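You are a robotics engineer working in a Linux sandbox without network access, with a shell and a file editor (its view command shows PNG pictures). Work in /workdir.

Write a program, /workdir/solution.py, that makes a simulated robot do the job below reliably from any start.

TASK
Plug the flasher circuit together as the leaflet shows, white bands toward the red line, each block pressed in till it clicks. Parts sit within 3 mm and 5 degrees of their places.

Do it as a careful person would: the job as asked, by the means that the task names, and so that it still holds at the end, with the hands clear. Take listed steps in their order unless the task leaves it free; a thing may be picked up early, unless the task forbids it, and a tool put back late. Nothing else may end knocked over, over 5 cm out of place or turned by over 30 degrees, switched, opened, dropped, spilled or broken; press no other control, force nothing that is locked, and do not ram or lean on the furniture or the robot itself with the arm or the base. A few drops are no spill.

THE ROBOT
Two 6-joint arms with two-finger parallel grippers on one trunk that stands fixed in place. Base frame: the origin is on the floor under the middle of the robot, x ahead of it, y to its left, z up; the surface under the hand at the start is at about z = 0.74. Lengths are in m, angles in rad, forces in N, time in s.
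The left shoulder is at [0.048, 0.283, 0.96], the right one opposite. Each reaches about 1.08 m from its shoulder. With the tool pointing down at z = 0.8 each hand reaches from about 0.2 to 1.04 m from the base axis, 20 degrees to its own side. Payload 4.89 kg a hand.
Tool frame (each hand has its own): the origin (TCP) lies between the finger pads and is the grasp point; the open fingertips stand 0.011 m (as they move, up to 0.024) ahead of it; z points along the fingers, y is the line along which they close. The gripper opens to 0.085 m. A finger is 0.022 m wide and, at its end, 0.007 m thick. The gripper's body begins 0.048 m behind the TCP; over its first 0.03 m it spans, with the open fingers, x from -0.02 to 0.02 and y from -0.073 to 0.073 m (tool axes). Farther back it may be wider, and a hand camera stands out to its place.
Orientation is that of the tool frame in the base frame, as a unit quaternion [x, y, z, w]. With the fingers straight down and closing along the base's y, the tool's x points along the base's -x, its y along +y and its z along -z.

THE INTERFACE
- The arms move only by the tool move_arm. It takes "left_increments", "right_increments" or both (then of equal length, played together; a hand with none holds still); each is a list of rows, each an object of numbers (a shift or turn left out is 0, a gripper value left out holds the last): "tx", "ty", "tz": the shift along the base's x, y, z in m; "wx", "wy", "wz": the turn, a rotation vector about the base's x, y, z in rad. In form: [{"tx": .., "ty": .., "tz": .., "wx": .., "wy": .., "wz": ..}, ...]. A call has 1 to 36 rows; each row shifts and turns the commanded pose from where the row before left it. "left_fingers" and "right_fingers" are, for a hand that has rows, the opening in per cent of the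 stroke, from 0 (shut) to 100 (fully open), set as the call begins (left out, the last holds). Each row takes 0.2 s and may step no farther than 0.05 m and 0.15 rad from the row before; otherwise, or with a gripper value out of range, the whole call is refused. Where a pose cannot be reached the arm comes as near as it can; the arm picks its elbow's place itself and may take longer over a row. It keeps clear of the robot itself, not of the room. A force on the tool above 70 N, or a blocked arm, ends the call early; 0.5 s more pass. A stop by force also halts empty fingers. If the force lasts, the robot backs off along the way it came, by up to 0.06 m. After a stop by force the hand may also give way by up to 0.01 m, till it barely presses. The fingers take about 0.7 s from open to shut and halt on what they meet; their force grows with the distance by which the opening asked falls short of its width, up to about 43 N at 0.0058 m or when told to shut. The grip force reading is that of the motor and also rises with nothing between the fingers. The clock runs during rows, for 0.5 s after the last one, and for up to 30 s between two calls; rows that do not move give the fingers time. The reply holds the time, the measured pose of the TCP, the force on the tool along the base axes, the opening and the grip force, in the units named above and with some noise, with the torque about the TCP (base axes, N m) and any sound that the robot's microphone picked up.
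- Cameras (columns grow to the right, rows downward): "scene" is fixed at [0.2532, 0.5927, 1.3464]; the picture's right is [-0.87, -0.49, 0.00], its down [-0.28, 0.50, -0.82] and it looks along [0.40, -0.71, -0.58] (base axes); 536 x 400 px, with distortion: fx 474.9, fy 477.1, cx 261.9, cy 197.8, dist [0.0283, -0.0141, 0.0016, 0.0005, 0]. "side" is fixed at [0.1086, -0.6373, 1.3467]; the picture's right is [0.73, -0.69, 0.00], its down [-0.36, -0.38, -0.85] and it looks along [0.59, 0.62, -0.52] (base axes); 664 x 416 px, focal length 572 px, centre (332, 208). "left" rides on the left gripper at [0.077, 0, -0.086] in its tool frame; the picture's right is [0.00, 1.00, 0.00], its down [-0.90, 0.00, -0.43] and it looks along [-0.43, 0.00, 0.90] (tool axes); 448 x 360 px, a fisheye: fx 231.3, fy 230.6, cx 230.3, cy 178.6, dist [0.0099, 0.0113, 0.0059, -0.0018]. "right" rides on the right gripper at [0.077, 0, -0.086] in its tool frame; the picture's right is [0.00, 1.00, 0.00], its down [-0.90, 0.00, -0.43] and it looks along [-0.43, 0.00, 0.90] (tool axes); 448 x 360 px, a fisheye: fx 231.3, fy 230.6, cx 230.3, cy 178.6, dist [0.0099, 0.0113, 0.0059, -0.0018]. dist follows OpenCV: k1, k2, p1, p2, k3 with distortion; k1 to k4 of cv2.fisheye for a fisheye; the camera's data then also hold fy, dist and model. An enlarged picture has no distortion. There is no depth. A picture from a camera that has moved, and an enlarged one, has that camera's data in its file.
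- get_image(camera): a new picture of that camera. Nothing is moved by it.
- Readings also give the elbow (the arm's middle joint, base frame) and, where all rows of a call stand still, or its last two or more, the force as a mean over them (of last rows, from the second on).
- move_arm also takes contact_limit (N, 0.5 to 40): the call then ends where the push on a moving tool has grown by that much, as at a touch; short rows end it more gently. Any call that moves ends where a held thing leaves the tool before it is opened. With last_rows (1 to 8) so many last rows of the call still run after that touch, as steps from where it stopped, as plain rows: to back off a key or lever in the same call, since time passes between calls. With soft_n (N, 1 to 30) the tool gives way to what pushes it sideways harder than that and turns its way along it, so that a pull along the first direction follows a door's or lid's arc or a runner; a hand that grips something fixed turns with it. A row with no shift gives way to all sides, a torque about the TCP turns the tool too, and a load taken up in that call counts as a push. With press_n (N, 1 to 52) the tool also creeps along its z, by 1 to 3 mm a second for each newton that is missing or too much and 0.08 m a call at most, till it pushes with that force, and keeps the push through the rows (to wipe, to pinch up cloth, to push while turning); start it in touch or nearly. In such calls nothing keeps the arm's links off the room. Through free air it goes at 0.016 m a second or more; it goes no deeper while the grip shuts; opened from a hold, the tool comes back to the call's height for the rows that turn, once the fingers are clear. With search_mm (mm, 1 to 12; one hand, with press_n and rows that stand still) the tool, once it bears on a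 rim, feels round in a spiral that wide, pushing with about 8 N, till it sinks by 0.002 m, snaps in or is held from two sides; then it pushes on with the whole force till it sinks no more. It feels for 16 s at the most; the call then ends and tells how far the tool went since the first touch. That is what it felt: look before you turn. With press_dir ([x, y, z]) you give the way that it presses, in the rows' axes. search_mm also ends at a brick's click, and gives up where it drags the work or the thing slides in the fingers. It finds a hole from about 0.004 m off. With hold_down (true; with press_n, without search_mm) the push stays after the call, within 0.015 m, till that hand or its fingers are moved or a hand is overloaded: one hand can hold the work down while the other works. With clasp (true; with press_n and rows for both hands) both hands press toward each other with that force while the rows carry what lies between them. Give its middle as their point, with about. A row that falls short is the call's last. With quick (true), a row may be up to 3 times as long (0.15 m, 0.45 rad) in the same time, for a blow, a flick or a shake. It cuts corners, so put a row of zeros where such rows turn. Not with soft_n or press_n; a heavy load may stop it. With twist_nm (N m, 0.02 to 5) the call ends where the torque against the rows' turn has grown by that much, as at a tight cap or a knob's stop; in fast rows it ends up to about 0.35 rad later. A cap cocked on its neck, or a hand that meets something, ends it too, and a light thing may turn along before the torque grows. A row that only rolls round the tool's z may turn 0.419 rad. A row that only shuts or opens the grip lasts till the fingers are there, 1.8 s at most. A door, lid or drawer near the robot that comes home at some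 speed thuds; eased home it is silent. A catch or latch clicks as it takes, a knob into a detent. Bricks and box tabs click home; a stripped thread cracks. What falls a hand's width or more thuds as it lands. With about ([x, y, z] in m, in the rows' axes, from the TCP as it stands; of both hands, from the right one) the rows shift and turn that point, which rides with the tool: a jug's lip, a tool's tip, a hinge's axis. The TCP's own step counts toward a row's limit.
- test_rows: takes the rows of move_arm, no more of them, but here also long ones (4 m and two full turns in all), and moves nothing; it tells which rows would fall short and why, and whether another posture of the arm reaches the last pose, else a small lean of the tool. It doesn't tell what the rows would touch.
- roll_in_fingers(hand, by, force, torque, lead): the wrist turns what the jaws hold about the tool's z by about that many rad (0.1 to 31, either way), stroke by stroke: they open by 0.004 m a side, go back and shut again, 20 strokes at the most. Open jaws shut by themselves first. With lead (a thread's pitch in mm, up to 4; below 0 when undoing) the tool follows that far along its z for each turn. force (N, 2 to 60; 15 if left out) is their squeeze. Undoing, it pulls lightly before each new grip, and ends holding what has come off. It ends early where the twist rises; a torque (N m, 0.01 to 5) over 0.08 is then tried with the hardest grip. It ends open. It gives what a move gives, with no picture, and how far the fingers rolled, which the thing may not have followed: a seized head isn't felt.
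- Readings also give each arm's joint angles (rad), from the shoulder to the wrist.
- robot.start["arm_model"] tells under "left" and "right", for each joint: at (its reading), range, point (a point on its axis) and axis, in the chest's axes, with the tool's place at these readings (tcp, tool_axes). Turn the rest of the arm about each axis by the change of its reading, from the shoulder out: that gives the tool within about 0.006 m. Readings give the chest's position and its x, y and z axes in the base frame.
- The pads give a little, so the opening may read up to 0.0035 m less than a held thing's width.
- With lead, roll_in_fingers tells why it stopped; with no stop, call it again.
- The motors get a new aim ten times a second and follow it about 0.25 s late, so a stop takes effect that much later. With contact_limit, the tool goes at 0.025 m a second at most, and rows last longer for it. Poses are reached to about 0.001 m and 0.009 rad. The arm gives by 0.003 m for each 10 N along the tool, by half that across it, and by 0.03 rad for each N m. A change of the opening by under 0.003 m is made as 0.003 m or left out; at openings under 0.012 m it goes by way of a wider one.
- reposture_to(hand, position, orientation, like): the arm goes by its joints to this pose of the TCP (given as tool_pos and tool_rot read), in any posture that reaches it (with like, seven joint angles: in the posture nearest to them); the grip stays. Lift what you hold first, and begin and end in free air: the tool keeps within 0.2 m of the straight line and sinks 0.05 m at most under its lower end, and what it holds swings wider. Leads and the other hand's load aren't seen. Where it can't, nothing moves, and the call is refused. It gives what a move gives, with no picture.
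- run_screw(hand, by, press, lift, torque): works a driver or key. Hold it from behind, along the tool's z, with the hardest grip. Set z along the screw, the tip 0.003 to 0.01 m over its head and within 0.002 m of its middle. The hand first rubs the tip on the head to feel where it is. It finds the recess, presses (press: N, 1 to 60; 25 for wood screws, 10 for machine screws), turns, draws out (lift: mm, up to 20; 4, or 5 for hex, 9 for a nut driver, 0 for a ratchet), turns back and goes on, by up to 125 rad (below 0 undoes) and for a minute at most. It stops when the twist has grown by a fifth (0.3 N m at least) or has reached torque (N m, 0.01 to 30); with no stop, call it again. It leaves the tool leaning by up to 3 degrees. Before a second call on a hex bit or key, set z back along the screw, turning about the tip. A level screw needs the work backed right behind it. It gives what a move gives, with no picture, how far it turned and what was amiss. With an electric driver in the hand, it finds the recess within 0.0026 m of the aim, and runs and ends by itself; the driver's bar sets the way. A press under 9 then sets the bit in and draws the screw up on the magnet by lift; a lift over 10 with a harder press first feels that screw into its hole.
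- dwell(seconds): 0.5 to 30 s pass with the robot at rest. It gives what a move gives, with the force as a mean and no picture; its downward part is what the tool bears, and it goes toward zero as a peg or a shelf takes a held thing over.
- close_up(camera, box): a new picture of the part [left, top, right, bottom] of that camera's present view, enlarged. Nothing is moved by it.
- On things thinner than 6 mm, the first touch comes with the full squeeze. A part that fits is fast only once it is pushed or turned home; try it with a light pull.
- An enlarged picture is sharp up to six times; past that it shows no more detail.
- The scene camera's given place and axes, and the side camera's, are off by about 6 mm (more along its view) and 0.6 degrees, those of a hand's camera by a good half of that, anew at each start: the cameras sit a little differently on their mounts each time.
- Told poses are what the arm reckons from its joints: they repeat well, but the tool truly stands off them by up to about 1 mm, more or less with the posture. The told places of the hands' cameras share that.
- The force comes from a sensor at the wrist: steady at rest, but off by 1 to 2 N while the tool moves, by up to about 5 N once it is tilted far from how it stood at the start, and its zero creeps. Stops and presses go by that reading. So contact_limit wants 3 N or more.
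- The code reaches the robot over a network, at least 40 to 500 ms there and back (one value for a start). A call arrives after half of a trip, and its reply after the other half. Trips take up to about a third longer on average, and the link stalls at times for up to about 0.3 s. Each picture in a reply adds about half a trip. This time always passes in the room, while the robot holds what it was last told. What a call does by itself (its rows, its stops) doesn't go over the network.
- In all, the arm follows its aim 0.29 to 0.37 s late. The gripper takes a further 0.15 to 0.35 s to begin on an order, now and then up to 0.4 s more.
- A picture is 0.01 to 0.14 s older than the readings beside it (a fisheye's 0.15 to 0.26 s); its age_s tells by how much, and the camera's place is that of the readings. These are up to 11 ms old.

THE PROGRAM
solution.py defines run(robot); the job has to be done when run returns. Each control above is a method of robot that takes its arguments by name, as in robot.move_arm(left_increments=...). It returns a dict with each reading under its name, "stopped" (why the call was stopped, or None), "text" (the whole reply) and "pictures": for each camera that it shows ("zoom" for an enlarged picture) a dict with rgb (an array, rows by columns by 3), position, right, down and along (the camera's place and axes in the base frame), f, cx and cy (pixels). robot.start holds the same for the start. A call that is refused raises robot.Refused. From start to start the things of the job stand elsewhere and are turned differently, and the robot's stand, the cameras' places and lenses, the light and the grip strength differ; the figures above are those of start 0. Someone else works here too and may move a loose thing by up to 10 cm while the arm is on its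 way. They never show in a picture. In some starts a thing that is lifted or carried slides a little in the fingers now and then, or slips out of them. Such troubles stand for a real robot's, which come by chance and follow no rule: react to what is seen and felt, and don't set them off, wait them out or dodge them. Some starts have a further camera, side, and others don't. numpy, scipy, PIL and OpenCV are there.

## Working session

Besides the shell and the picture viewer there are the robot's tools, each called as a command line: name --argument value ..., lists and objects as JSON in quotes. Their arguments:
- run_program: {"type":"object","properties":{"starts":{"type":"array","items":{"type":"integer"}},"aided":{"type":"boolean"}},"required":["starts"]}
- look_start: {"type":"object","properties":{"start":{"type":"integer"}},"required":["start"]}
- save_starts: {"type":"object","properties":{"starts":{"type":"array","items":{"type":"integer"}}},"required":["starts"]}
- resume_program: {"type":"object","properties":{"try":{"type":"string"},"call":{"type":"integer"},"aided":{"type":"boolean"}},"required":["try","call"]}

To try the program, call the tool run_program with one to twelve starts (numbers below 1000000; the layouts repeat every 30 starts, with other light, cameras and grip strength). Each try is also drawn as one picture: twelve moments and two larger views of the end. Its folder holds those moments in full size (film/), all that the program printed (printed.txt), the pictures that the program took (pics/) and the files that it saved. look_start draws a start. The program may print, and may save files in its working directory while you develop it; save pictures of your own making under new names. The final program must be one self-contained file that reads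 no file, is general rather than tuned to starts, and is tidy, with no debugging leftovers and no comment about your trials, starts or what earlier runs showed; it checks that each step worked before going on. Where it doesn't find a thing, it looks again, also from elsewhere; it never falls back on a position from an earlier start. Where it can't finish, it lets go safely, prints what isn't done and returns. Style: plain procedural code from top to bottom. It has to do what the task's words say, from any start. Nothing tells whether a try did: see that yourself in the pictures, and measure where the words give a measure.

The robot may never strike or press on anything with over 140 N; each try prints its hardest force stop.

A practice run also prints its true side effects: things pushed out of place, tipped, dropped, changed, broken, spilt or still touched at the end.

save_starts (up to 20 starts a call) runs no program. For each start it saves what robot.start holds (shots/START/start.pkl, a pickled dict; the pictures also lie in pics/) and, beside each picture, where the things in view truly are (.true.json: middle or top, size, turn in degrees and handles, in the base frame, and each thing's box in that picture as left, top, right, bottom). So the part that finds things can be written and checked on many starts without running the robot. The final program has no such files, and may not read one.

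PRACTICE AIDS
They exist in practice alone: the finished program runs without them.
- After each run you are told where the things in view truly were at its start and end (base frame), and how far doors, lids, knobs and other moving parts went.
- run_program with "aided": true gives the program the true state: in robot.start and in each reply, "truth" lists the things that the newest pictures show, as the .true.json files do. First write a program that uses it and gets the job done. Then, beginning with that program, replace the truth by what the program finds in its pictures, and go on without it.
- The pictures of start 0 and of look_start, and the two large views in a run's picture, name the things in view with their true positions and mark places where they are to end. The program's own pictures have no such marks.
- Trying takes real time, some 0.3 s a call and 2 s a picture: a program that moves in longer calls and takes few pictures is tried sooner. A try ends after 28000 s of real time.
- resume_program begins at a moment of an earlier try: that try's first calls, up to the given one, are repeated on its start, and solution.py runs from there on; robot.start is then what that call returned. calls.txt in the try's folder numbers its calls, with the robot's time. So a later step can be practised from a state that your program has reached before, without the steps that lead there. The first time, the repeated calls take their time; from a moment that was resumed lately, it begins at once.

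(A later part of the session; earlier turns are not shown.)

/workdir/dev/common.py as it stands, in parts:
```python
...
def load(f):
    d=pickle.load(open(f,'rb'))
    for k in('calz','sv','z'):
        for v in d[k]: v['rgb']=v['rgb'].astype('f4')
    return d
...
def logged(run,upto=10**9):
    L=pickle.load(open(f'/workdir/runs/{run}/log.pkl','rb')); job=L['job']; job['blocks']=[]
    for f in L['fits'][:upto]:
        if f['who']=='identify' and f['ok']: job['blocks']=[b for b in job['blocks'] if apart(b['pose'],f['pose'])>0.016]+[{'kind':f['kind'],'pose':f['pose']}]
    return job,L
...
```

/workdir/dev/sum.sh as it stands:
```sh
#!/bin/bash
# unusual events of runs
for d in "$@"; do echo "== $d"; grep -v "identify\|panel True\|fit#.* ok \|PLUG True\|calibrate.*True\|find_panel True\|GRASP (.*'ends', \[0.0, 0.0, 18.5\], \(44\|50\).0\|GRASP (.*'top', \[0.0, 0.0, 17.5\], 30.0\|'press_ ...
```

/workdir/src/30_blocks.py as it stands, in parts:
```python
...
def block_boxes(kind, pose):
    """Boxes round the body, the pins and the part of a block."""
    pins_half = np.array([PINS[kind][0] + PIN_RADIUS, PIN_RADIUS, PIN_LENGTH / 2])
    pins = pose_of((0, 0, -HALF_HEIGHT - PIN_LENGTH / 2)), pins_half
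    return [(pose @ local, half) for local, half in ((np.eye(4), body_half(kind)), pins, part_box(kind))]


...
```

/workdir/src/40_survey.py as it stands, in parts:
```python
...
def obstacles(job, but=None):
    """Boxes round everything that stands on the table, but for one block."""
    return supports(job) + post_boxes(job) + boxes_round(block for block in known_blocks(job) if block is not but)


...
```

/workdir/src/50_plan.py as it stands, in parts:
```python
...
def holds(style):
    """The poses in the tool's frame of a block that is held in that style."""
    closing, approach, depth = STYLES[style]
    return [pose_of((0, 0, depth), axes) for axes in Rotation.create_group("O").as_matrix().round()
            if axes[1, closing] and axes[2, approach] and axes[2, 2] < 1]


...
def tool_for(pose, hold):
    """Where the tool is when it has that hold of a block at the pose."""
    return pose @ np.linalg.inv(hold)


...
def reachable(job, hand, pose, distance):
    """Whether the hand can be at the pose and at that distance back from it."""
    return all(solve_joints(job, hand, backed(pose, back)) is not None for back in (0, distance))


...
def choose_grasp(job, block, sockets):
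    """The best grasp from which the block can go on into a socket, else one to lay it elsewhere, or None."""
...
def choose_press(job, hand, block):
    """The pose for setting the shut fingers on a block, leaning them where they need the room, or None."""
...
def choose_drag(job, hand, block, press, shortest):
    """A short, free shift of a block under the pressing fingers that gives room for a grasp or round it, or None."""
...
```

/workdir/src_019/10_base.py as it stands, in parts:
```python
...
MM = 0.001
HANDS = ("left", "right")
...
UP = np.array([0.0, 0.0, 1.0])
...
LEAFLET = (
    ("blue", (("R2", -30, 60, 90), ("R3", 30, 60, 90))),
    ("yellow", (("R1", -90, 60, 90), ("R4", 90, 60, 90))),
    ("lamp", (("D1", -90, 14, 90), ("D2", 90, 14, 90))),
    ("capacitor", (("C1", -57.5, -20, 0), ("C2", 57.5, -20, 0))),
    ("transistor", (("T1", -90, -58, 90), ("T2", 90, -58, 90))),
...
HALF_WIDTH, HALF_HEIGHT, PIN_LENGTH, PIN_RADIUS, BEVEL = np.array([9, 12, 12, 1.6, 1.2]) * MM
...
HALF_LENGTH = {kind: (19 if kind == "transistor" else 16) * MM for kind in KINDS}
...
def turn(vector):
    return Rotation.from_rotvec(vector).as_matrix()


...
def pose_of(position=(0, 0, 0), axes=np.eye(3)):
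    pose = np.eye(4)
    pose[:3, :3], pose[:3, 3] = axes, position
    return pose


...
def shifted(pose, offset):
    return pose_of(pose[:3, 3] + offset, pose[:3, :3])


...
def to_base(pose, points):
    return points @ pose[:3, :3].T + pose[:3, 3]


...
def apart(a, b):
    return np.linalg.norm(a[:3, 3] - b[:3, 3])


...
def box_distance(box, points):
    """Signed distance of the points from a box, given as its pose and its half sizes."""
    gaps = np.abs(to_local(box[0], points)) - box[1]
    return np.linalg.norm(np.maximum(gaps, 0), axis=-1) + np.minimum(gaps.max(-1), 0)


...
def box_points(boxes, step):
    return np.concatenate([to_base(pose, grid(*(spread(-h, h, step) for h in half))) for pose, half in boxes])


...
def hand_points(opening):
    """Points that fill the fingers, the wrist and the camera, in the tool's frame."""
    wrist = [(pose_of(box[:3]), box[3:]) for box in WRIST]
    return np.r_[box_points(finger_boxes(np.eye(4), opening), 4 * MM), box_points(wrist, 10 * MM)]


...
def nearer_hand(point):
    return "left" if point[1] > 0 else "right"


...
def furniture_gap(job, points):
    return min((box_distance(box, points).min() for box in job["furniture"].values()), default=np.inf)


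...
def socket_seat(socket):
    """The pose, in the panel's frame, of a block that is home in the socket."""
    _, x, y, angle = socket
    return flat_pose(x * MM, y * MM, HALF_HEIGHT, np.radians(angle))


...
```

run_program --starts '[90,95,98]'

```text
start 90: the program ran to its end; ended at 1960 s after 937 calls; force stops 0; side effects: none; picture: runs/020_start90/film.png
truly, at the start (base frame, m): plug-in panel middle [0.674, 0.02, 0.759], turned -90.0 degrees; blue resistor block middle [0.523, 0.074, 0.749], turned 178.0 degrees; capacitor block middle [0.75, 0.201, 0.749], turned -102.0 degrees; lamp block middle [0.504, -0.04, 0.749], turned 4.0 degrees; transistor block middle [0.509, 0.193, 0.749], turned -139.0 degrees; yellow resistor block middle [0.816, 0.221, 0.749], turned -53.0 degrees; yellow resistor block middle [0.592, -0.148, 0.765], turned -73.0 degrees; transistor block middle [0.656, -0.362, 0.749], turned 108.0 degrees; lamp block middle [0.763, -0.158, 0.749], turned 16.0 degrees; capacitor block middle [0.763, -0.248, 0.749], turned 113.0 degrees; blue resistor block middle [0.536, -0.22, 0.749], turned -23.0 degrees; purple resistor block middle [0.612, -0.282, 0.765], turned -90.0 degrees; block holder middle [0.647, -0.23, 0.748], turned -90.0 degrees; purple resistor block middle [0.682, 0.25, 0.765], turned -90.0 degrees; block holder middle [0.647, 0.25, 0.748], turned -90.0 degrees; solder spool middle [0.657, -0.615, 0.755], turned -90.0 degrees
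truly, at the end (base frame, m): plug-in panel middle [0.673, 0.02, 0.759], turned -90.0 degrees; blue resistor block middle [0.733, -0.01, 0.773], turned 90.0 degrees; capacitor block middle [0.653, -0.038, 0.774], turned 90.0 degrees; lamp block middle [0.687, 0.11, 0.775], turned -90.0 degrees; transistor block middle [0.615, -0.07, 0.773], turned -90.0 degrees; yellow resistor block middle [0.733, 0.11, 0.773], turned 90.0 degrees; yellow resistor block middle [0.733, -0.07, 0.773], turned -90.0 degrees; transistor block middle [0.615, 0.11, 0.773], turned -90.0 degrees; lamp block middle [0.687, -0.07, 0.775], turned -90.0 degrees; capacitor block middle [0.653, 0.078, 0.774], turned -90.0 degrees; blue resistor block middle [0.733, 0.05, 0.773], turned -89.0 degrees; yellow banana plug middle [0.65, 0.559, 0.746], turned -90.0 degrees; solder spool middle [0.657, -0.615, 0.755], turned -90.0 degrees; purple resistor block middle [0.612, -0.282, 0.765], turned -90.0 degrees; stepper motor box middle [0.577, -0.705, 0.764], turned -86.0 degrees; block holder middle [0.647, 0.25, 0.748], turned -90.0 degrees
All blocks are plugged in.
real 2197 cpu 347 calls 937 {'get_image': 155, 'move_arm': 1527, 'close_up': 168}

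start 95: the program ran to its end; ended at 1739 s after 848 calls; force stops 0; side effects: none; picture: runs/020_start95/film.png
truly, at the start (base frame, m): plug-in panel middle [0.667, -0.04, 0.759], turned -90.0 degrees; blue resistor block middle [0.517, 0.127, 0.749], turned -73.0 degrees; capacitor block middle [0.535, 0.27, 0.749], turned 14.0 degrees; lamp block middle [0.508, 0.045, 0.749], turned 16.0 degrees; transistor block middle [0.564, 0.348, 0.749], turned 88.0 degrees; yellow resistor block middle [0.493, -0.033, 0.749], turned -75.0 degrees; yellow resistor block middle [0.503, -0.214, 0.749], turned 180.0 degrees; transistor block middle [0.572, -0.413, 0.749], turned 88.0 degrees; lamp block middle [0.699, -0.378, 0.749], turned 30.0 degrees; capacitor block middle [0.51, -0.293, 0.749], turned 145.0 degrees; blue resistor block middle [0.845, -0.335, 0.749], turned -159.0 degrees; purple resistor block middle [0.612, -0.332, 0.765], turned -90.0 degrees; block holder middle [0.647, -0.28, 0.748], turned -90.0 degrees; purple resistor block middle [0.682, 0.2, 0.765], turned -90.0 degrees; block holder middle [0.647, 0.2, 0.748], turned -90.0 degrees; yellow banana plug middle [0.65, 0.509, 0.746], turned -90.0 degrees
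truly, at the end (base frame, m): plug-in panel middle [0.666, -0.04, 0.759], turned -90.0 degrees; blue resistor block middle [0.726, -0.07, 0.773], turned 90.0 degrees; capacitor block middle [0.646, -0.098, 0.774], turned 90.0 degrees; lamp block middle [0.68, -0.13, 0.775], turned -90.0 degrees; transistor block middle [0.608, -0.13, 0.773], turned -91.0 degrees; yellow resistor block middle [0.726, -0.13, 0.773], turned -90.0 degrees; yellow resistor block middle [0.726, 0.05, 0.773], turned -90.0 degrees; transistor block middle [0.608, 0.05, 0.773], turned -90.0 degrees; lamp block middle [0.68, 0.05, 0.775], turned -91.0 degrees; capacitor block middle [0.646, 0.018, 0.774], turned 89.0 degrees; blue resistor block middle [0.726, -0.01, 0.773], turned -90.0 degrees; yellow test lead middle [0.555, 0.535, 0.743]; yellow banana plug middle [0.65, 0.509, 0.746], turned -90.0 degrees; purple resistor block middle [0.612, -0.332, 0.765], turned -90.0 degrees; yellow banana plug middle [0.65, 0.561, 0.746], turned -90.0 degrees; solder spool middle [0.657, -0.665, 0.755], turned -90.0 degrees
All blocks are plugged in.
real 1910 cpu 244 calls 848 {'get_image': 120, 'move_arm': 1387, 'close_up': 158}

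start 98: the program ran to its end; ended at 1921 s after 869 calls; force stops 0; side effects: none; picture: runs/020_start98/film.png
truly, at the start (base frame, m): plug-in panel middle [0.623, 0.101, 0.759], turned -89.0 degrees; blue resistor block middle [0.445, 0.408, 0.749], turned -168.0 degrees; capacitor block middle [0.728, 0.276, 0.749], turned -77.0 degrees; lamp block middle [0.605, 0.458, 0.749], turned 147.0 degrees; transistor block middle [0.455, 0.168, 0.749], turned -37.0 degrees; yellow resistor block middle [0.478, 0.291, 0.749], turned 119.0 degrees; yellow resistor block middle [0.477, -0.203, 0.749], turned 29.0 degrees; transistor block middle [0.47, -0.131, 0.749], turned 112.0 degrees; lamp block middle [0.625, -0.234, 0.749], turned -10.0 degrees; capacitor block middle [0.716, -0.212, 0.749], turned 59.0 degrees; blue resistor block middle [0.73, -0.145, 0.749], turned 55.0 degrees; purple resistor block middle [0.632, 0.35, 0.765], turned -90.0 degrees; leaflet middle [0.871, 0.151, 0.873], turned -91.0 degrees; block holder middle [0.597, 0.35, 0.748], turned -90.0 degrees; purple resistor block middle [0.562, -0.182, 0.765], turned -90.0 degrees; block holder middle [0.597, -0.13, 0.748], turned -90.0 degrees
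truly, at the end (base frame, m): plug-in panel middle [0.623, 0.101, 0.759], turned -89.0 degrees; blue resistor block middle [0.683, 0.072, 0.773], turned 91.0 degrees; capacitor block middle [0.728, 0.276, 0.749], turned -77.0 degrees; lamp block middle [0.605, 0.458, 0.749], turned 147.0 degrees; transistor block middle [0.455, 0.168, 0.749], turned -37.0 degrees; yellow resistor block middle [0.684, 0.012, 0.773], turned 91.0 degrees; yellow resistor block middle [0.75, 0.236, 0.749], turned -157.0 degrees; transistor block middle [0.47, -0.131, 0.749], turned 112.0 degrees; lamp block middle [0.625, -0.234, 0.749], turned -10.0 degrees; capacitor block middle [0.716, -0.212, 0.749], turned 59.0 degrees; blue resistor block middle [0.682, 0.132, 0.773], turned 91.0 degrees; stepper motor box middle [0.527, -0.605, 0.764], turned -86.0 degrees; solder spool middle [0.607, -0.515, 0.755], turned -90.0 degrees; purple resistor block middle [0.632, 0.35, 0.765], turned -90.0 degrees; block holder middle [0.597, 0.35, 0.748], turned -90.0 degrees; jumper wire box middle [0.657, -0.605, 0.755], turned -86.0 degrees
Not plugged in: R1, D1, D2, C1, C2, T1, T2
real 1877 cpu 206 calls 869 {'get_image': 94, 'move_arm': 1420, 'close_up': 156}
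```

```bash
cd /workdir && dev/sum.sh runs/020_start98 | grep -v "contact_limit': 8.0}\|search_mm.*snap\|'contact_limit': 3.0\|press_n': 5.0" | head -150
```

```text
== runs/020_start98
[74 162] survey 2 12 0.395 ('775.0, 150.0, 741.0', 0.0)
[142 313]   move right {} [0.6861, -0.0601, 0.8701] [-0.6, 0.3, 0.0] 0.0 heard thud stopped in row 9 (right hand): the held thing left the tool; the c
[142 316]   TRAVEL False right [622.5, 87.6, 857.1] [686.1, -60.1, 870.1]
[142 316] HAND_OVER False [0.0456, 0.0] [[0.7, 1.0, -0.1], [-0.6, 0.3, 0.0]]
[176 390] FORCED FAIL ('blue', 1)
[182 404] PUT_DOWN None [0.0275, 0.0456] [[1.6, -1.6, 0.1], [0.0, 0.1, 0.1]]
[309 677] FORCED FAIL ('yellow', 1)
[315 691] PUT_DOWN None [0.0275, 0.0456] [[1.9, -2.0, 0.3], [0.2, 0.2, 0.0]]
[336 741]   TRAVEL False left [622.1, 113.9, 857.1] [621.8, 113.5, 856.9]
[336 741] HAND_OVER False [0.0, 0.0456] [[1.2, -1.2, 0.8], [0.7, -0.1, 0.2]]
[374 824]   TRAVEL False right [681.2, 193.4, 829.0] [681.2, 193.8, 851.4]
[374 824] LINE_UP False [0.0456, 0.0] [[0.3, 0.5, 0.3], [0.5, 0.1, 0.6]]
[374 824] PLUG False ['R3', 'R2', 'R4']
[407 887] survey 2 9 0.398 ('776.0, 153.0, 741.0', 0.0)
[417 919] GRASP None
[417 919] DRAG [-0.1, 6.0, 0.0] [0.0, 0.0, -1.0]
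[440 971] GRASP None
[440 971] DRAG [-0.9, 5.9, 0.0] [0.0, 0.0, -1.0]
[463 1023] GRASP None
[463 1023] DRAG [-0.1, 6.0, 0.0] [0.0, 0.0, -1.0]
[486 1075] GRASP None
[486 1075] DRAG [-0.1, 6.0, 0.0] [0.0, 0.0, -1.0]
[509 1125] GRASP None
[509 1125] DRAG [-0.1, 6.0, 0.0] [0.0, 0.0, -1.0]
[532 1175] GRASP None
[532 1175] DRAG [-0.1, 6.0, 0.0] [0.0, 0.0, -1.0]
[555 1225] GRASP None
[555 1225] DRAG [-0.9, 5.9, 0.0] [0.0, 0.0, -1.0]
[578 1276] GRASP None
[578 1276] DRAG [-0.1, 6.0, 0.0] [0.0, 0.0, -1.0]
[601 1328] GRASP None
[601 1328] DRAG [-0.1, 6.0, 0.0] [0.0, 0.0, -1.0]
[624 1378] GRASP None
[624 1378] DRAG [-0.1, 6.0, 0.0] [0.0, 0.0, -1.0]
[647 1430] GRASP None
[647 1430] DRAG [-0.6, -6.0, 0.0] [0.0, 0.0, -1.0]
[670 1480] GRASP None
[670 1480] DRAG [-0.1, 6.0, 0.0] [0.0, 0.0, -1.0]
[693 1530] GRASP None
[693 1530] DRAG [-0.1, 6.0, 0.0] [0.0, 0.0, -1.0]
[716 1581] GRASP None
[716 1581] DRAG [-0.6, -6.0, 0.0] [0.0, 0.0, -1.0]
[739 1633] GRASP None
[739 1633] DRAG [-0.1, 6.0, 0.0] [0.0, 0.0, -1.0]
[762 1682] GRASP None
[762 1682] DRAG [-0.1, 6.0, 0.0] [0.0, 0.0, -1.0]
[785 1733] GRASP None
[785 1733] DRAG [-0.6, -6.0, 0.0] [0.0, 0.0, -1.0]
[808 1782] GRASP None
[808 1782] DRAG [-0.1, 6.0, 0.0] [0.0, 0.0, -1.0]
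[831 1832] GRASP None
[831 1832] DRAG [-0.1, 6.0, 0.0] [0.0, 0.0, -1.0]
[854 1882] GRASP None
[854 1882] DRAG [-0.9, 5.9, 0.0] [0.0, 0.0, -1.0]
```

```bash
cd /workdir && dev/sum.sh runs/020_start90 runs/020_start95 | grep -v "contact_limit': 8.0}\|search_mm.*snap\|'contact_limit': 3.0\|press_n': 5.0" | head -120
```

```text
== runs/020_start90
[73 144] survey 2 12 0.446 ('821.0, -96.0, 741.0', 2.0)
[85 179]   move right {'contact_limit': 30.0} [0.5318, -0.2184, 0.7867] [0.1, 0.0, 0.2] 0.0 heard None stopped in row 3 (right hand): the held thing l
[166 337] FORCED FAIL ('blue', 1)
[172 350] PUT_DOWN None [0.0455, 0.0275] [[-0.3, -0.6, 0.2], [0.9, -0.4, -0.4]]
[204 405] survey 2 11 0.446 ('821.0, -92.0, 741.0', 2.0)
[238 487]   TRAVEL False right [732.3, -8.7, 828.9] [732.5, -9.1, 840.8]
[238 487] LINE_UP False [0.0455, 0.0] [[-0.4, -0.8, 0.1], [0.7, -0.4, 0.7]]
[238 487] PLUG False ['R2']
[247 503]  fit#45 examine blue right NO [14.46, 18.09, 0.44, 0.39, 0.49] [25.0, 24.0] [734.0, -11.0, 781.0] up [-1.0, -0.0, 0.0] sh 0.22 [0, 0]
[248 503] GRASP ('blue', 'right', 'odd', [0.0, 0.0, 18.5], 30.0)
[262 568] PUT_DOWN None [0.0455, 0.0275] [[0.1, -0.9, 0.6], [0.1, 0.1, -0.3]]
[317 673]  fit#59 examine yellow right NO [10.71, 16.91, 0.33, 0.65, -1.0] [57.0, 57.0] [592.0, -147.0, 769.0] up [-0.0, 0.0, 1.0] sh 0.33 [0, 1]
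[384 844] FORCED FAIL ('yellow', 1)
[390 857] PUT_DOWN None [0.0455, 0.0275] [[-0.2, -0.9, 0.1], [1.0, 0.8, 0.8]]
[421 910] survey 2 9 0.445 ('820.0, -93.0, 741.0', 2.0)
[551 1170] FORCED FAIL ('lamp', 1)
[557 1183] PUT_DOWN None [0.0279, 0.0455] [[-2.1, -0.8, 1.9], [0.2, -0.1, 1.5]]
[689 1447] FORCED FAIL ('capacitor', 1)
[695 1459] PUT_DOWN None [0.0455, 0.0275] [[0.5, -0.7, 0.1], [0.7, 0.5, 0.2]]
[727 1511] survey 2 5 0.446 ('821.0, -93.0, 741.0', 2.0)
[851 1775] FORCED FAIL ('transistor', 1)
[857 1788] PUT_DOWN None [0.0517, 0.0275] [[0.4, -0.7, 0.1], [0.2, -0.1, 0.8]]
[890 1845] survey 2 3 0.445 ('820.0, -92.0, 741.0', 2.0)
== runs/020_start95
[75 145] survey 2 12 0.447 ('820.0, -64.0, 739.0', -2.0)
[130 265] GRASP None
[130 265] DRAG [-20.8, -15.0, 0.0] [0.0, 0.0, -1.0]
[180 381] FORCED FAIL ('blue', 1)
[186 393] PUT_DOWN None [0.0279, 0.046] [[0.5, 0.6, 2.2], [0.8, -0.9, 1.2]]
[315 648] FORCED FAIL ('yellow', 1)
[321 660] PUT_DOWN None [0.0279, 0.046] [[0.5, 0.3, 2.2], [0.2, -0.8, 1.5]]
[380 777] GRASP None
[380 777] DRAG [-11.6, -35.6, 0.0] [0.0, 0.0, -1.0]
[466 966] FORCED FAIL ('lamp', 1)
[472 979] PUT_DOWN None [0.0279, 0.046] [[0.2, 0.7, 2.7], [-0.6, -0.5, 2.2]]
[602 1229] FORCED FAIL ('capacitor', 1)
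[608 1242] PUT_DOWN None [0.0279, 0.046] [[0.4, 0.8, 2.5], [-1.4, -0.7, 1.1]]
[639 1290] survey 2 5 0.443 ('820.0, -66.0, 739.0', -2.0)
[763 1570] FORCED FAIL ('transistor', 1)
[769 1583] PUT_DOWN None [0.052, 0.0279] [[-0.5, 0.0, 0.1], [-1.0, -0.3, 1.9]]
[802 1636] survey 2 3 0.445 ('820.0, -66.0, 739.0', -2.0)
```

View /workdir/runs/020_start98/film.png

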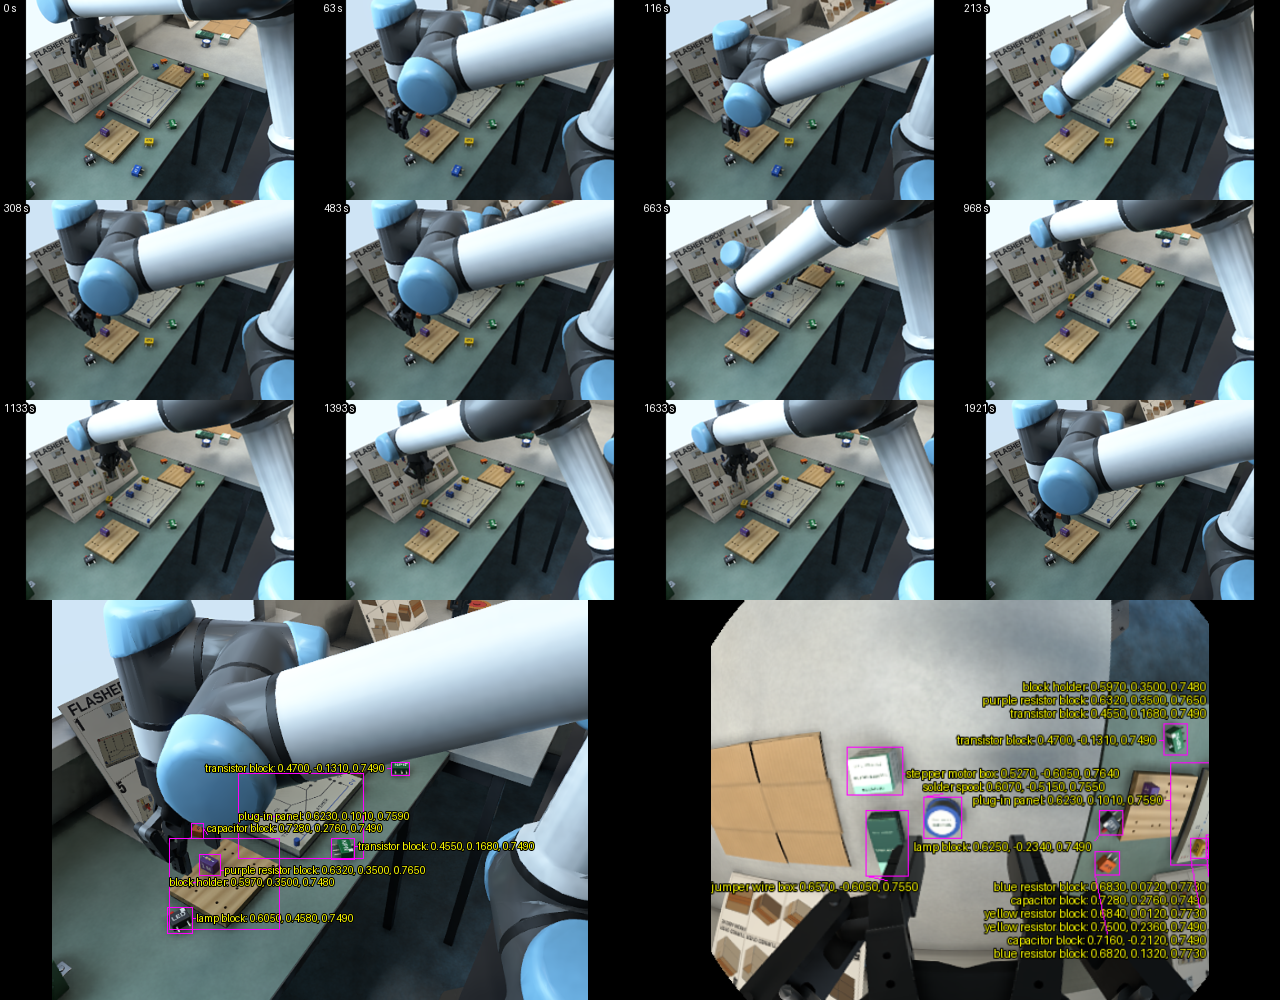

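```bash
cd /workdir && cat dev/common.py | head -60; grep -n "examine\|identify" runs/020_start98/trace.txt | sed -n '28,60p' | cut -c1-190; ls dev
```

```text
import sys,glob,pickle,json,time,os
src=''.join(open(f).read()+'\n\n' for f in sorted(glob.glob('/workdir/src/[0-9]*.py')))
exec(compile(src,'all_src','exec'))
np.set_printoptions(precision=4,suppress=True,linewidth=170)
def truth(s):
    T={}
    for f in glob.glob(f'/workdir/shots/{s%30}/pics/*.true.json'):
        for t in json.load(open(f))['things']: T[(t['name'],tuple(t['centre']))]=t
    return list(T.values())
def load(f):
    d=pickle.load(open(f,'rb'))
    for k in('calz','sv','z'):
        for v in d[k]: v['rgb']=v['rgb'].astype('f4')
    return d
def old_job(f):
    d=load(f)
    job={'panel':d['panel'],'calibration':{h:{'offset':np.zeros(3),'told_mount':d['mount'][h],'mount':d['mount'][h]} for h in HANDS},'white':{}}
    for h in HANDS:
        vs=[v for v in d['calz'] if v['hand']==h]; ts=[v['tool'] for v in vs]
        P,mis=solve_calibration(job,h,vs,ts); job['panel']=P
        job['white'][h]=panel_white(place_view(job,vs[0]),P)
        print(h,P[:3,3],mis*1e3,job['calibration'][h]['mount'][:3,3]*1e3,job['calibration'][h]['offset']*1e3,job['white'][h])
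    job['table']=P[2,3]-PANEL_SIZE[2]
    for k in('calz','sv','z'):
        for v in d[k]: place_view(job,v)
    return job,d
def tile(ims,n,out,sc=1):
    ims=[np.clip(i,0,255).astype('u1') for i in ims]
    if sc!=1: ims=[cv2.resize(i,None,fx=sc,fy=sc,interpolation=cv2.INTER_AREA if sc<1 else cv2.INTER_CUBIC) for i in ims]
    H=max(i.shape[0] for i in ims);W=max(i.shape[1] for i in ims)
    ims=[np.pad(i,((0,H-i.shape[0]),(0,W-i.shape[1]),(0,0))) for i in ims]
    while len(ims)%n: ims.append(ims[0]*0)
    cv2.imwrite(out,np.vstack([np.hstack(ims[i:i+n]) for i in range(0,len(ims),n)])[:,:,::-1])
def draw(view,kind,pose,covers=(),match=None,sc=1,txt=''):
    im=np.clip(view['rgb'],0,255).astype('u1').copy()
    if sc!=1: im=cv2.resize(im,None,fx=sc,fy=sc,interpolation=cv2.INTER_CUBIC)
    if pose is not None:
        p,t,n,so=visible_edges(kind,pose,view,covers)
        for u,s in zip(project(view,to_base(pose,p)),so):
            cv2.circle(im,tuple(int(round(((a+.5)*sc-.5)*16)) for a in u),16,[(255,0,255),(0,255,255),(255,0,0),(0,255,0)][s],-1,cv2.LINE_AA,4)
    if txt: cv2.putText(im,txt,(3,16),0,0.55,(255,255,0),1,cv2.LINE_AA)
    return im
def new_job(s,run='009'):
    d=pickle.load(open(f'/workdir/runs/{run}_start{s}/data.pkl','rb'))
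    for k in('sv','z'):
        for v in d[k]: v['rgb']=v['rgb'].astype('f4')
    for v in d['sv']+d['z']: place_view(d['job'],v)
    return d['job'],d
def all_jobs():
    out={}
    for s in(3,4,9,12,19,22,28,11): out[s]=new_job(s)
    for s in(0,14):
        job,d=old_job(f'/workdir/runs/008_start{s}/data.pkl'); out[s]=(job,d)
    return out
def logged(run,upto=10**9):
    L=pickle.load(open(f'/workdir/runs/{run}/log.pkl','rb')); job=L['job']; job['blocks']=[]
    for f in L['fits'][:upto]:
        if f['who']=='identify' and f['ok']: job['blocks']=[b for b in job['blocks'] if apart(b['pose'],f['pose'])>0.016]+[{'kind':f['kind'],'pose':f['pose']}]
    return job,L
def wides(run,job):
100:[341 749]  fit#63 identify yellow left ok [64.6, 48.84, 0.88, 1.0, 0.82] [65.0, 37.0] [610.0, 100.0, 773.0] up [-0.0, -1.0, -0.0]
101:[345 760]  fit#64 examine yellow left ok [77.35, 50.76, 0.92, 0.91, 0.81] [132.0, 76.0] [610.0, 100.0, 773.0] up [-0.0, -1.0, -0.0] sh 0.76 [1, 1]
112:[386 847]  fit#70 identify yellow left ok [75.39, 54.3, 0.81, 1.0, 0.95] [75.0, 37.0] [755.0, 164.0, 749.0] up [0.0, -1.0, 0.0]
113:[387 847]  fit#71 identify lamp left NO [21.88, 43.65, 0.39, 0.3, -1.0] [22.0, 16.0] [814.0, 238.0, 765.0] up [-0.0, 0.0, 1.0]
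114:[401 874]  fit#72 identify yellow right NO [8.76, 24.36, 0.34, 0.1, 0.72] [9.0, 3.0] [874.0, -44.0, 750.0] up [0.0, -1.0, 0.0]
116:[415 919]  fit#73 examine yellow left ok [68.38, 47.85, 0.85, 1.0, 0.99] [143.0, 63.0] [755.0, 164.0, 749.0] up [-0.0, -1.0, 0.0] sh 0.85 [1, 1]
117:[417 919]  fit#74 identify lamp left NO [7.03, 16.36, 0.16, 0.9, 0.74] [7.0, 5.0] [838.0, 181.0, 750.0] up [-0.0, 1.0, -0.0]
122:[438 971]  fit#75 examine yellow left ok [68.18, 46.98, 0.83, 1.0, 0.99] [142.0, 63.0] [755.0, 169.0, 749.0] up [-0.0, -1.0, 0.0] sh 0.83 [1, 1]
123:[440 971]  fit#76 identify lamp left NO [7.16, 10.67, 0.13, 0.96, 0.62] [7.0, 5.0] [831.0, 186.0, 757.0] up [-1.0, 0.0, -0.0]
128:[461 1023]  fit#77 examine yellow left ok [64.74, 44.62, 0.79, 1.0, 0.99] [139.0, 62.0] [755.0, 175.0, 749.0] up [-0.0, -1.0, 0.0] sh 0.79 [1, 1]
129:[463 1023]  fit#78 identify lamp left NO [9.0, 14.74, 0.19, 0.86, 0.61] [9.0, 4.0] [830.0, 184.0, 756.0] up [-1.0, 0.0, 0.0]
134:[484 1075]  fit#79 examine yellow left ok [59.96, 39.44, 0.7, 1.0, 0.98] [133.0, 57.0] [755.0, 180.0, 749.0] up [-0.0, -1.0, 0.0] sh 0.70 [1, 1]
135:[486 1075]  fit#80 identify lamp left NO [10.96, 16.32, 0.15, 0.91, 0.78] [11.0, 3.0] [838.0, 177.0, 750.0] up [0.0, 1.0, 0.0]
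140:[507 1125]  fit#81 examine yellow left ok [63.91, 42.89, 0.76, 1.0, 0.98] [122.0, 48.0] [755.0, 185.0, 749.0] up [-0.0, -1.0, 0.0] sh 0.63 [1, 1]
141:[509 1125]  fit#82 identify lamp left NO [9.69, 15.8, 0.15, 0.93, 0.79] [10.0, 2.0] [838.0, 176.0, 750.0] up [-0.0, 1.0, 0.0]
146:[530 1175]  fit#83 examine yellow left ok [65.36, 44.65, 0.79, 1.0, 0.97] [139.0, 63.0] [755.0, 191.0, 749.0] up [-0.0, -1.0, 0.0] sh 0.79 [1, 1]
147:[532 1175]  fit#84 identify lamp left NO [6.45, 16.29, 0.16, 0.85, 0.81] [6.0, 5.0] [837.0, 175.0, 750.0] up [-0.0, 1.0, 0.0]
152:[553 1225]  fit#85 examine yellow left ok [64.23, 42.94, 0.76, 1.0, 0.98] [136.0, 58.0] [756.0, 197.0, 749.0] up [0.0, -1.0, 0.0] sh 0.76 [1, 1]
153:[555 1225]  fit#86 identify lamp left NO [10.84, 19.26, 0.17, 0.86, 0.72] [11.0, 2.0] [838.0, 173.0, 750.0] up [-0.0, 1.0, 0.0]
158:[576 1276]  fit#87 examine yellow left ok [66.67, 45.61, 0.81, 1.0, 0.98] [141.0, 61.0] [755.0, 202.0, 749.0] up [0.0, -1.0, 0.0] sh 0.81 [1, 1]
159:[578 1276]  fit#88 identify lamp left NO [19.24, 17.66, 0.17, 0.92, 0.73] [19.0, 13.0] [837.0, 171.0, 750.0] up [0.0, 1.0, -0.0]
164:[599 1328]  fit#89 examine yellow left ok [64.15, 43.22, 0.76, 1.0, 0.98] [137.0, 60.0] [754.0, 208.0, 749.0] up [-0.0, -1.0, 0.0] sh 0.76 [1, 1]
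165:[601 1328]  fit#90 identify lamp left NO [27.67, 33.99, 0.4, 0.24, -1.0] [28.0, 20.0] [815.0, 239.0, 765.0] up [0.0, -0.0, 1.0]
170:[622 1378]  fit#91 examine yellow left ok [59.68, 38.88, 0.69, 1.0, 0.98] [130.0, 52.0] [755.0, 212.0, 749.0] up [0.0, -1.0, 0.0] sh 0.69 [1, 1]
171:[624 1378]  fit#92 identify lamp left NO [33.72, 37.19, 0.36, 0.25, -1.0] [34.0, 23.0] [815.0, 239.0, 765.0] up [0.0, -0.0, 1.0]
176:[645 1430]  fit#93 examine yellow left ok [69.83, 48.93, 0.87, 1.0, 0.98] [144.0, 65.0] [755.0, 218.0, 749.0] up [-0.0, -1.0, 0.0] sh 0.87 [1, 1]
177:[647 1430]  fit#94 identify lamp left NO [21.82, 44.04, 0.4, 0.26, -1.0] [22.0, 11.0] [815.0, 238.0, 764.0] up [0.0, -0.0, 1.0]
182:[668 1480]  fit#95 examine yellow left ok [66.12, 45.34, 0.8, 1.0, 0.98] [136.0, 62.0] [755.0, 212.0, 749.0] up [-0.0, -1.0, 0.0] sh 0.80 [1, 1]
183:[670 1480]  fit#96 identify lamp left NO [31.21, 39.54, 0.36, 0.22, -1.0] [31.0, 25.0] [816.0, 239.0, 765.0] up [0.0, -0.0, 1.0]
188:[691 1530]  fit#97 examine yellow left ok [66.86, 45.82, 0.81, 1.0, 0.98] [141.0, 62.0] [754.0, 217.0, 749.0] up [0.0, -1.0, 0.0] sh 0.81 [1, 1]
189:[693 1530]  fit#98 identify lamp left NO [23.82, 43.53, 0.39, 0.25, -1.0] [24.0, 17.0] [815.0, 239.0, 765.0] up [0.0, -0.0, 1.0]
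194:[714 1581]  fit#99 examine yellow left ok [62.13, 41.15, 0.73, 1.0, 0.98] [135.0, 60.0] [755.0, 223.0, 749.0] up [0.0, -1.0, 0.0] sh 0.73 [1, 1]
195:[716 1581]  fit#100 identify lamp left NO [17.98, 43.39, 0.39, 0.25, -1.0] [18.0, 15.0] [815.0, 238.0, 764.0] up [-0.0, -0.0, 1.0]
build.sh
collect.py
common.py
drag.py
drop.py
ed.py
fail.py
fit0.pkl
fit1.pkl
lean_cases.py
lib0.py
lint.py
mont.py
show.py
sum.sh
t1.py
t10.py
t11.py
t12.py
t13.py
t14.py
t15.py
t16.py
t17.py
t18.py
t19.py
t2.py
t20.py
t21.py
t22.py
t23.py
t24.py
t25.py
t26.py
t3.py
t30.py
t31.py
t32.py
t33.py
t34.py
t35.py
t36.py
t37.py
t38.py
t39.py
t4.py
t40.py
t41.py
t5.py
t6.py
t7.py
t8.py
t9.py
tile.py
trace.py
```

```bash
cd /workdir && cat dev/show.py; cat dev/ed.py; ls runs/020_start98/pics | wc -l; ls runs/020_start98/pics | sed -n '150,175p'
```

```text
import sys; exec(open('/workdir/dev/common.py').read())
L=pickle.load(open(sys.argv[1]+'/log.pkl','rb'))
ims=[]
for i in map(int,sys.argv[4:]):
    f=L['fits'][i]; v=dict(f['views'][0]); v['rgb']=v['rgb'].astype('f4')
    ims.append(draw(v,f['kind'],f['pose'],f['covers'],txt='#%d %s %s'%(i,f['who'],f['ok'])))
tile(ims,int(sys.argv[2]),'/workdir/v/show.png',float(sys.argv[3]))
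import re
def sub(path, old, new):
    s=open(path).read()
    assert s.count(old)==1, (path, s.count(old), old[:60])
    open(path,'w').write(s.replace(old,new))
def put(path, name, text):
    s=open(path).read()+'\n\nX'
    m=re.search(r'(?:@functools.cache\n)?def %s\(.*?\n\n\n(?=\S)'%name, s, re.S)
    open(path,'w').write(s.replace(m.group(0),(text.strip('\n')+'\n\n\n') if text else '')[:-1].rstrip('\n')+'\n')
def ren(old,new):
    import glob
    for f in glob.glob('/workdir/src/*.py'):
        s=open(f).read(); open(f,'w').write(s.replace(old,new))
B,C,K,S,P,H,M,T=['/workdir/'+f for f in('src/10_base.py','src/20_calib.py','src/30_blocks.py','src/40_survey.py','src/50_plan.py','src/60_handle.py','src/70_main.py','dev/trace.py')]
434
220_zoom.png
222_zoom.json
222_zoom.png
224_zoom.json
224_zoom.png
225_left.json
225_left.png
230_zoom.json
230_zoom.png
239_zoom.json
239_zoom.png
245_zoom.json
245_zoom.png
250_zoom.json
250_zoom.png
256_zoom.json
256_zoom.png
257_right.json
257_right.png
259_zoom.json
259_zoom.png
260_right.json
260_right.png
267_zoom.json
267_zoom.png
272_zoom.json
```

```bash
cd /workdir && python dev/show.py runs/020_start98 3 0.9 73 83 93 && ls runs/020_start98/pics | grep "^41[0-9]\|^42[0-9]"
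```

```text
410_zoom.json
410_zoom.png
415_zoom.json
415_zoom.png
424_right.json
424_right.png
427_left.json
427_left.png
429_left.json
429_left.png
```

View /workdir/v/show.png

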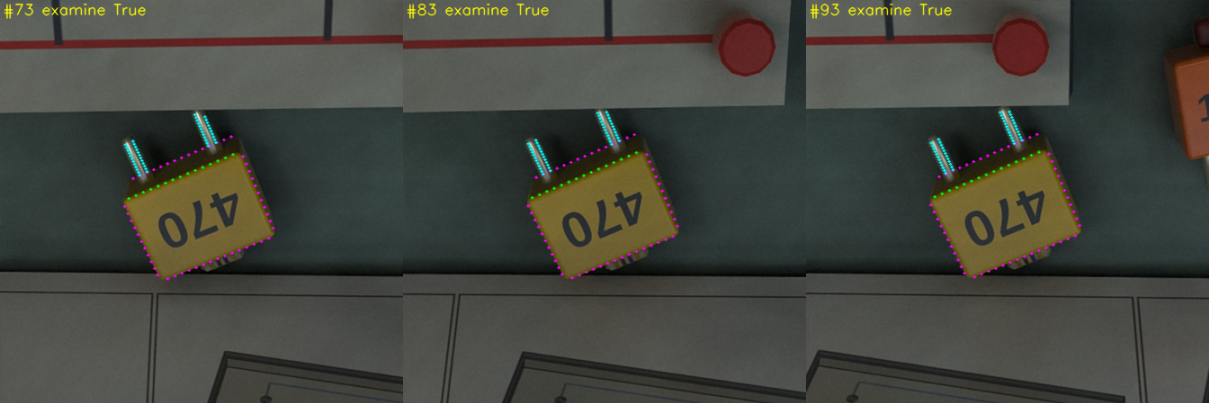

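```bash
cd /workdir && cat > dev/t50.py <<'E'
exec(open('/workdir/dev/common.py').read())
job,L=logged('020_start98',30)
f=L['fits'][73]
job['blocks']=[b for b in job['blocks'] if b['kind'] not in('blue','yellow')]
blk={'kind':'yellow','pose':f['pose']}; job['blocks'].append(blk); job['setbacks']=[]
print(f['pose'], job['panel'], job['furniture']['leaflet'])
boxes=obstacles(job,blk)
for hold in holds('ends'):
  for off in (0,-3,3,-6,6,-9,9):
    h=shifted(hold,(off*MM,0,0)); p=tool_for(blk['pose'],h)
    if p[2,2]>-0.7: continue
    pts=to_base(p,hand_points(0.032+0.007))
    print(off,np.round(p[:3,0],2),'furn %.1f'%(furniture_gap(job,pts)*1e3),'low furn %.1f'%(furniture_gap(job,pts[pts[:,2]<job['table']+0.04])*1e3),'boxes %.1f'%(min(box_distance(b,pts).min() for b in boxes)*1e3),[reachable(job,hd,p,.1) for hd in HANDS])
E
python dev/t50.py; head -30 dev/t39.py; ls runs/*/log.pkl | wc -l; nproc
```

```text
[[ 0.3994  0.0026  0.9168  0.7553]
 [-0.9168  0.0034  0.3994  0.1636]
 [-0.0021 -1.      0.0037  0.7489]
 [ 0.      0.      0.      1.    ]] [[ 0.0203  0.9998  0.      0.6221]
 [-0.9998  0.0203  0.      0.1008]
 [ 0.      0.      1.      0.764 ]
 [ 0.      0.      0.      1.    ]] (array([[ 0.8776,  0.    ,  0.4794,  0.8943],
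       [ 0.    ,  1.    ,  0.    ,  0.1528],
       [-0.4794,  0.    ,  0.8776,  0.8526],
       [ 0.    ,  0.    ,  0.    ,  1.    ]]), array([0.055, 0.215, 0.16 ]))
0 [-0.92 -0.4  -0.  ] furn -3.5 low furn -3.5 boxes 7.0 [True, False]
-3 [-0.92 -0.4  -0.  ] furn -1.1 low furn -1.1 boxes 4.2 [True, False]
3 [-0.92 -0.4  -0.  ] furn -5.9 low furn -5.9 boxes 9.0 [True, False]
-6 [-0.92 -0.4  -0.  ] furn 1.3 low furn 1.3 boxes 1.4 [True, True]
6 [-0.92 -0.4  -0.  ] furn -8.3 low furn -8.3 boxes 8.9 [True, False]
-9 [-0.92 -0.4  -0.  ] furn 3.8 low furn 3.8 boxes -1.4 [True, True]
9 [-0.92 -0.4  -0.  ] furn -10.7 low furn -10.7 boxes 9.7 [True, False]
0 [0.92 0.4  0.  ] furn -44.7 low furn -3.5 boxes 7.0 [True, False]
-3 [0.92 0.4  0.  ] furn -47.1 low furn -5.9 boxes 9.0 [True, False]
3 [0.92 0.4  0.  ] furn -42.3 low furn -1.1 boxes 4.2 [True, False]
-6 [0.92 0.4  0.  ] furn -49.5 low furn -8.3 boxes 8.9 [True, False]
6 [0.92 0.4  0.  ] furn -39.9 low furn 1.3 boxes 1.4 [True, False]
-9 [0.92 0.4  0.  ] furn -51.9 low furn -10.7 boxes 9.7 [True, False]
9 [0.92 0.4  0.  ] furn -37.5 low furn 3.8 boxes -1.4 [True, False]
exec(open('dev/common.py').read())
ims=[]
for run,i in(('019_start107',16),('019_start98',44),('019_start98',48)):
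    L=pickle.load(open(f'runs/{run}/log.pkl','rb')); f=L['fits'][i]; v=dict(f['views'][0]); v['rgb']=v['rgb'].astype('f4')
    h=np.linalg.inv(v['tool'])@f['pose']; sq=min(holds('ends'),key=lambda o:-np.trace(o.T@h))
    print(L['job']['calibration'][v['hand']]['mount'][:3,3], v['f'])
    ims.append(draw(v,f['kind'],v['tool']@sq,()))
tile(ims,3,'v/a.png',1)
70
2
```

```bash
cd /workdir && cat > dev/mk_layouts.py <<'E'
exec(open('/workdir/dev/common.py').read())
out={}
for f in sorted(glob.glob('runs/01[5-9]_start*/log.pkl'))+sorted(glob.glob('runs/014_start*/log.pkl')):
    run=f.split('/')[1]; s=int(run.split('start')[1])
    if s%30 in out: continue
    L=pickle.load(open(f,'rb')); job=L['job']; job['blocks']=[]
    if 'leaflet' not in job.get('furniture',{}) or 'sill' not in job['furniture']: continue
    for x in L['fits']:
        if x['who']!='identify': break
        if x['ok']: job['blocks']=[b for b in job['blocks'] if apart(b['pose'],x['pose'])>0.016]+[{'kind':x['kind'],'pose':x['pose']}]
    job['blocks']=[b for b in job['blocks'] if b['pose'][0,3]>job['front']]
    job['plugged']={}; job['setbacks']=[]
    for k in('lens','reading'): job.pop(k,None)
    out[s%30]=job
    Lf=job['furniture']['leaflet']; foot=to_base(Lf[0],(5e-3-Lf[1])*[1,0,1])
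    print(s%30,run,len(job['blocks']),'corridor %.0f'%((foot[0]-job['panel'][0,3]-0.107)*1e3),'leaflet y %.0f'%((foot[1]-job['panel'][1,3])*1e3),'holders',[round((abs(h[1,3]-job['panel'][1,3])-0.132-0.076)*1e3) for h in job['holders']])
pickle.dump(out,open('dev/layouts.pkl','wb')); print(len(out))
E
python dev/mk_layouts.py
```

```text
1 015_start31 12 corridor 28 leaflet y 12 holders [20, 42]
2 015_start32 12 corridor 43 leaflet y 45 holders [49, 16]
6 015_start36 12 corridor 27 leaflet y 3 holders [37, 28]
7 015_start37 12 corridor 105 leaflet y 13 holders [12, 52]
8 015_start38 12 corridor 49 leaflet y 50 holders [22, 43]
10 015_start40 12 corridor 54 leaflet y -31 holders [32, 32]
13 015_start43 11 corridor 40 leaflet y -8 holders [32, 32]
16 015_start46 12 corridor 33 leaflet y 12 holders [32, 33]
17 015_start47 12 corridor 41 leaflet y -52 holders [33, 33]
18 015_start48 12 corridor 66 leaflet y 67 holders [62, 1]
19 015_start49 12 corridor 30 leaflet y -13 holders [24, 34]
26 015_start56 12 corridor 40 leaflet y 24 holders [22, 42]
0 016_start60 12 corridor 41 leaflet y -116 holders [21, 43]
3 016_start63 12 corridor 22 leaflet y 10 holders [35, 29]
4 016_start64 12 corridor 56 leaflet y 64 holders [32, 31]
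12 016_start72 12 corridor 45 leaflet y -66 holders [31]
14 016_start74 12 corridor 33 leaflet y -20 holders [32, 32]
22 016_start82 12 corridor 38 leaflet y 4 holders [40, 24]
24 016_start84 12 corridor 37 leaflet y 7 holders [27, 36]
25 016_start85 12 corridor 50 leaflet y -26 holders [31, 33]
27 016_start87 11 corridor 31 leaflet y 47 holders [46, 19]
28 016_start88 12 corridor 95 leaflet y 13 holders [29, 34]
29 016_start89 12 corridor 121 leaflet y -21 holders [64, 0]
15 019_start105 11 corridor 38 leaflet y -34 holders [24, 40]
5 019_start95 12 corridor 51 leaflet y -23 holders [32, 31]
25
```

```bash
cd /workdir && cat > dev/traps.py <<'E'
exec(open('/workdir/dev/common.py').read())
import copy
LAY=pickle.load(open('dev/layouts.pkl','rb'))
def cases(n,seed=0):
    rng=np.random.default_rng(seed); out=[]
    keys=sorted(LAY)
    while len(out)<n:
        s=rng.choice(keys); job=copy.deepcopy(LAY[s]); k=rng.integers(5); kind=LEAFLET[k][0]
        for kd,so in LEAFLET[:k]:
            for x in so: job['plugged'][x[0]]=(kd,socket_seat(x))
        job['blocks']=[b for b in job['blocks'] if b['kind'] not in [l[0] for l in LEAFLET[:k+1]]]
        p=np.r_[rng.uniform(-.18,.18),rng.uniform(-.155,.155),0]
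        zone='back' if p[1]>.107 else 'front' if p[1]<-.107 else 'side' if abs(p[0])>.132 else 'panel'
        if zone=='front' and rng.random()<.8 or zone=='panel' and rng.random()<.93: continue
        c=to_base(job['panel'],p); base=job['panel'][2,3] if zone=='panel' else job['table']
        end=rng.random()<.15
        ax=turn((0,np.pi/2,0)) if end else turn((rng.choice([-1,1])*np.pi/2,0,0))
        pose=pose_of((c[0],c[1],base+(HALF_LENGTH[kind] if end else HALF_WIDTH)),turn(UP*rng.uniform(0,6.283))@ax)
        blk={'kind':kind,'pose':pose}; pts=box_points(block_boxes(kind,pose),2*MM); pts=pts[pts[:,2]>base+MM]
        if min(box_distance(b,pts).min() for b in obstacles(job))<0 or furniture_gap(job,pts)<-5*MM: continue
        job['blocks'].append(blk); out.append((s,zone,end,job,blk,LEAFLET[k][1]))
    return out
def solve(job,blk,sockets):
    total=0
    for i in range(8):
        g=choose_grasp(job,blk,sockets)
        if g: return 'grasp' if i==0 else 'drag%d'%min(i,2),total
        hand=nearer_hand(blk['pose'][:3,3]); press=choose_press(job,hand,blk)
        if press is None: return 'FAIL nopress',total
        d=choose_drag(job,hand,blk,press,0.0)
        if d is None: return 'FAIL nodrag',total
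        d=np.atleast_2d(d)[-1]; total+=np.linalg.norm(d)
        blk['pose']=shifted(blk['pose'],d)
    return 'FAIL loop',total
if __name__=='__main__':
    import collections
    C=collections.Counter(); t=time.time(); bad=[]
    for i,(s,zone,end,job,blk,so) in enumerate(cases(int(sys.argv[1]))):
        t0=time.time(); r,d=solve(job,blk,so); C[zone,r]+=1
        if 'FAIL' in r: bad.append(i)
        if time.time()-t0>15: print('slow',i,r,round(time.time()-t0))
    for k in sorted(C): print(k,C[k])
    print(bad,round(time.time()-t))
E
OMP_NUM_THREADS=1 python dev/traps.py 300
```

```text
slow 17 FAIL loop 15
slow 110 FAIL loop 17
slow 261 FAIL loop 18
('back', 'FAIL loop') 7
('back', 'drag1') 36
('back', 'drag2') 1
('back', 'grasp') 47
('front', 'drag1') 10
('front', 'drag2') 1
('front', 'grasp') 30
('panel', 'drag1') 3
('panel', 'drag2') 1
('panel', 'grasp') 72
('side', 'FAIL loop') 3
('side', 'drag1') 30
('side', 'grasp') 59
[8, 14, 17, 34, 42, 110, 159, 219, 261, 273] 384
```

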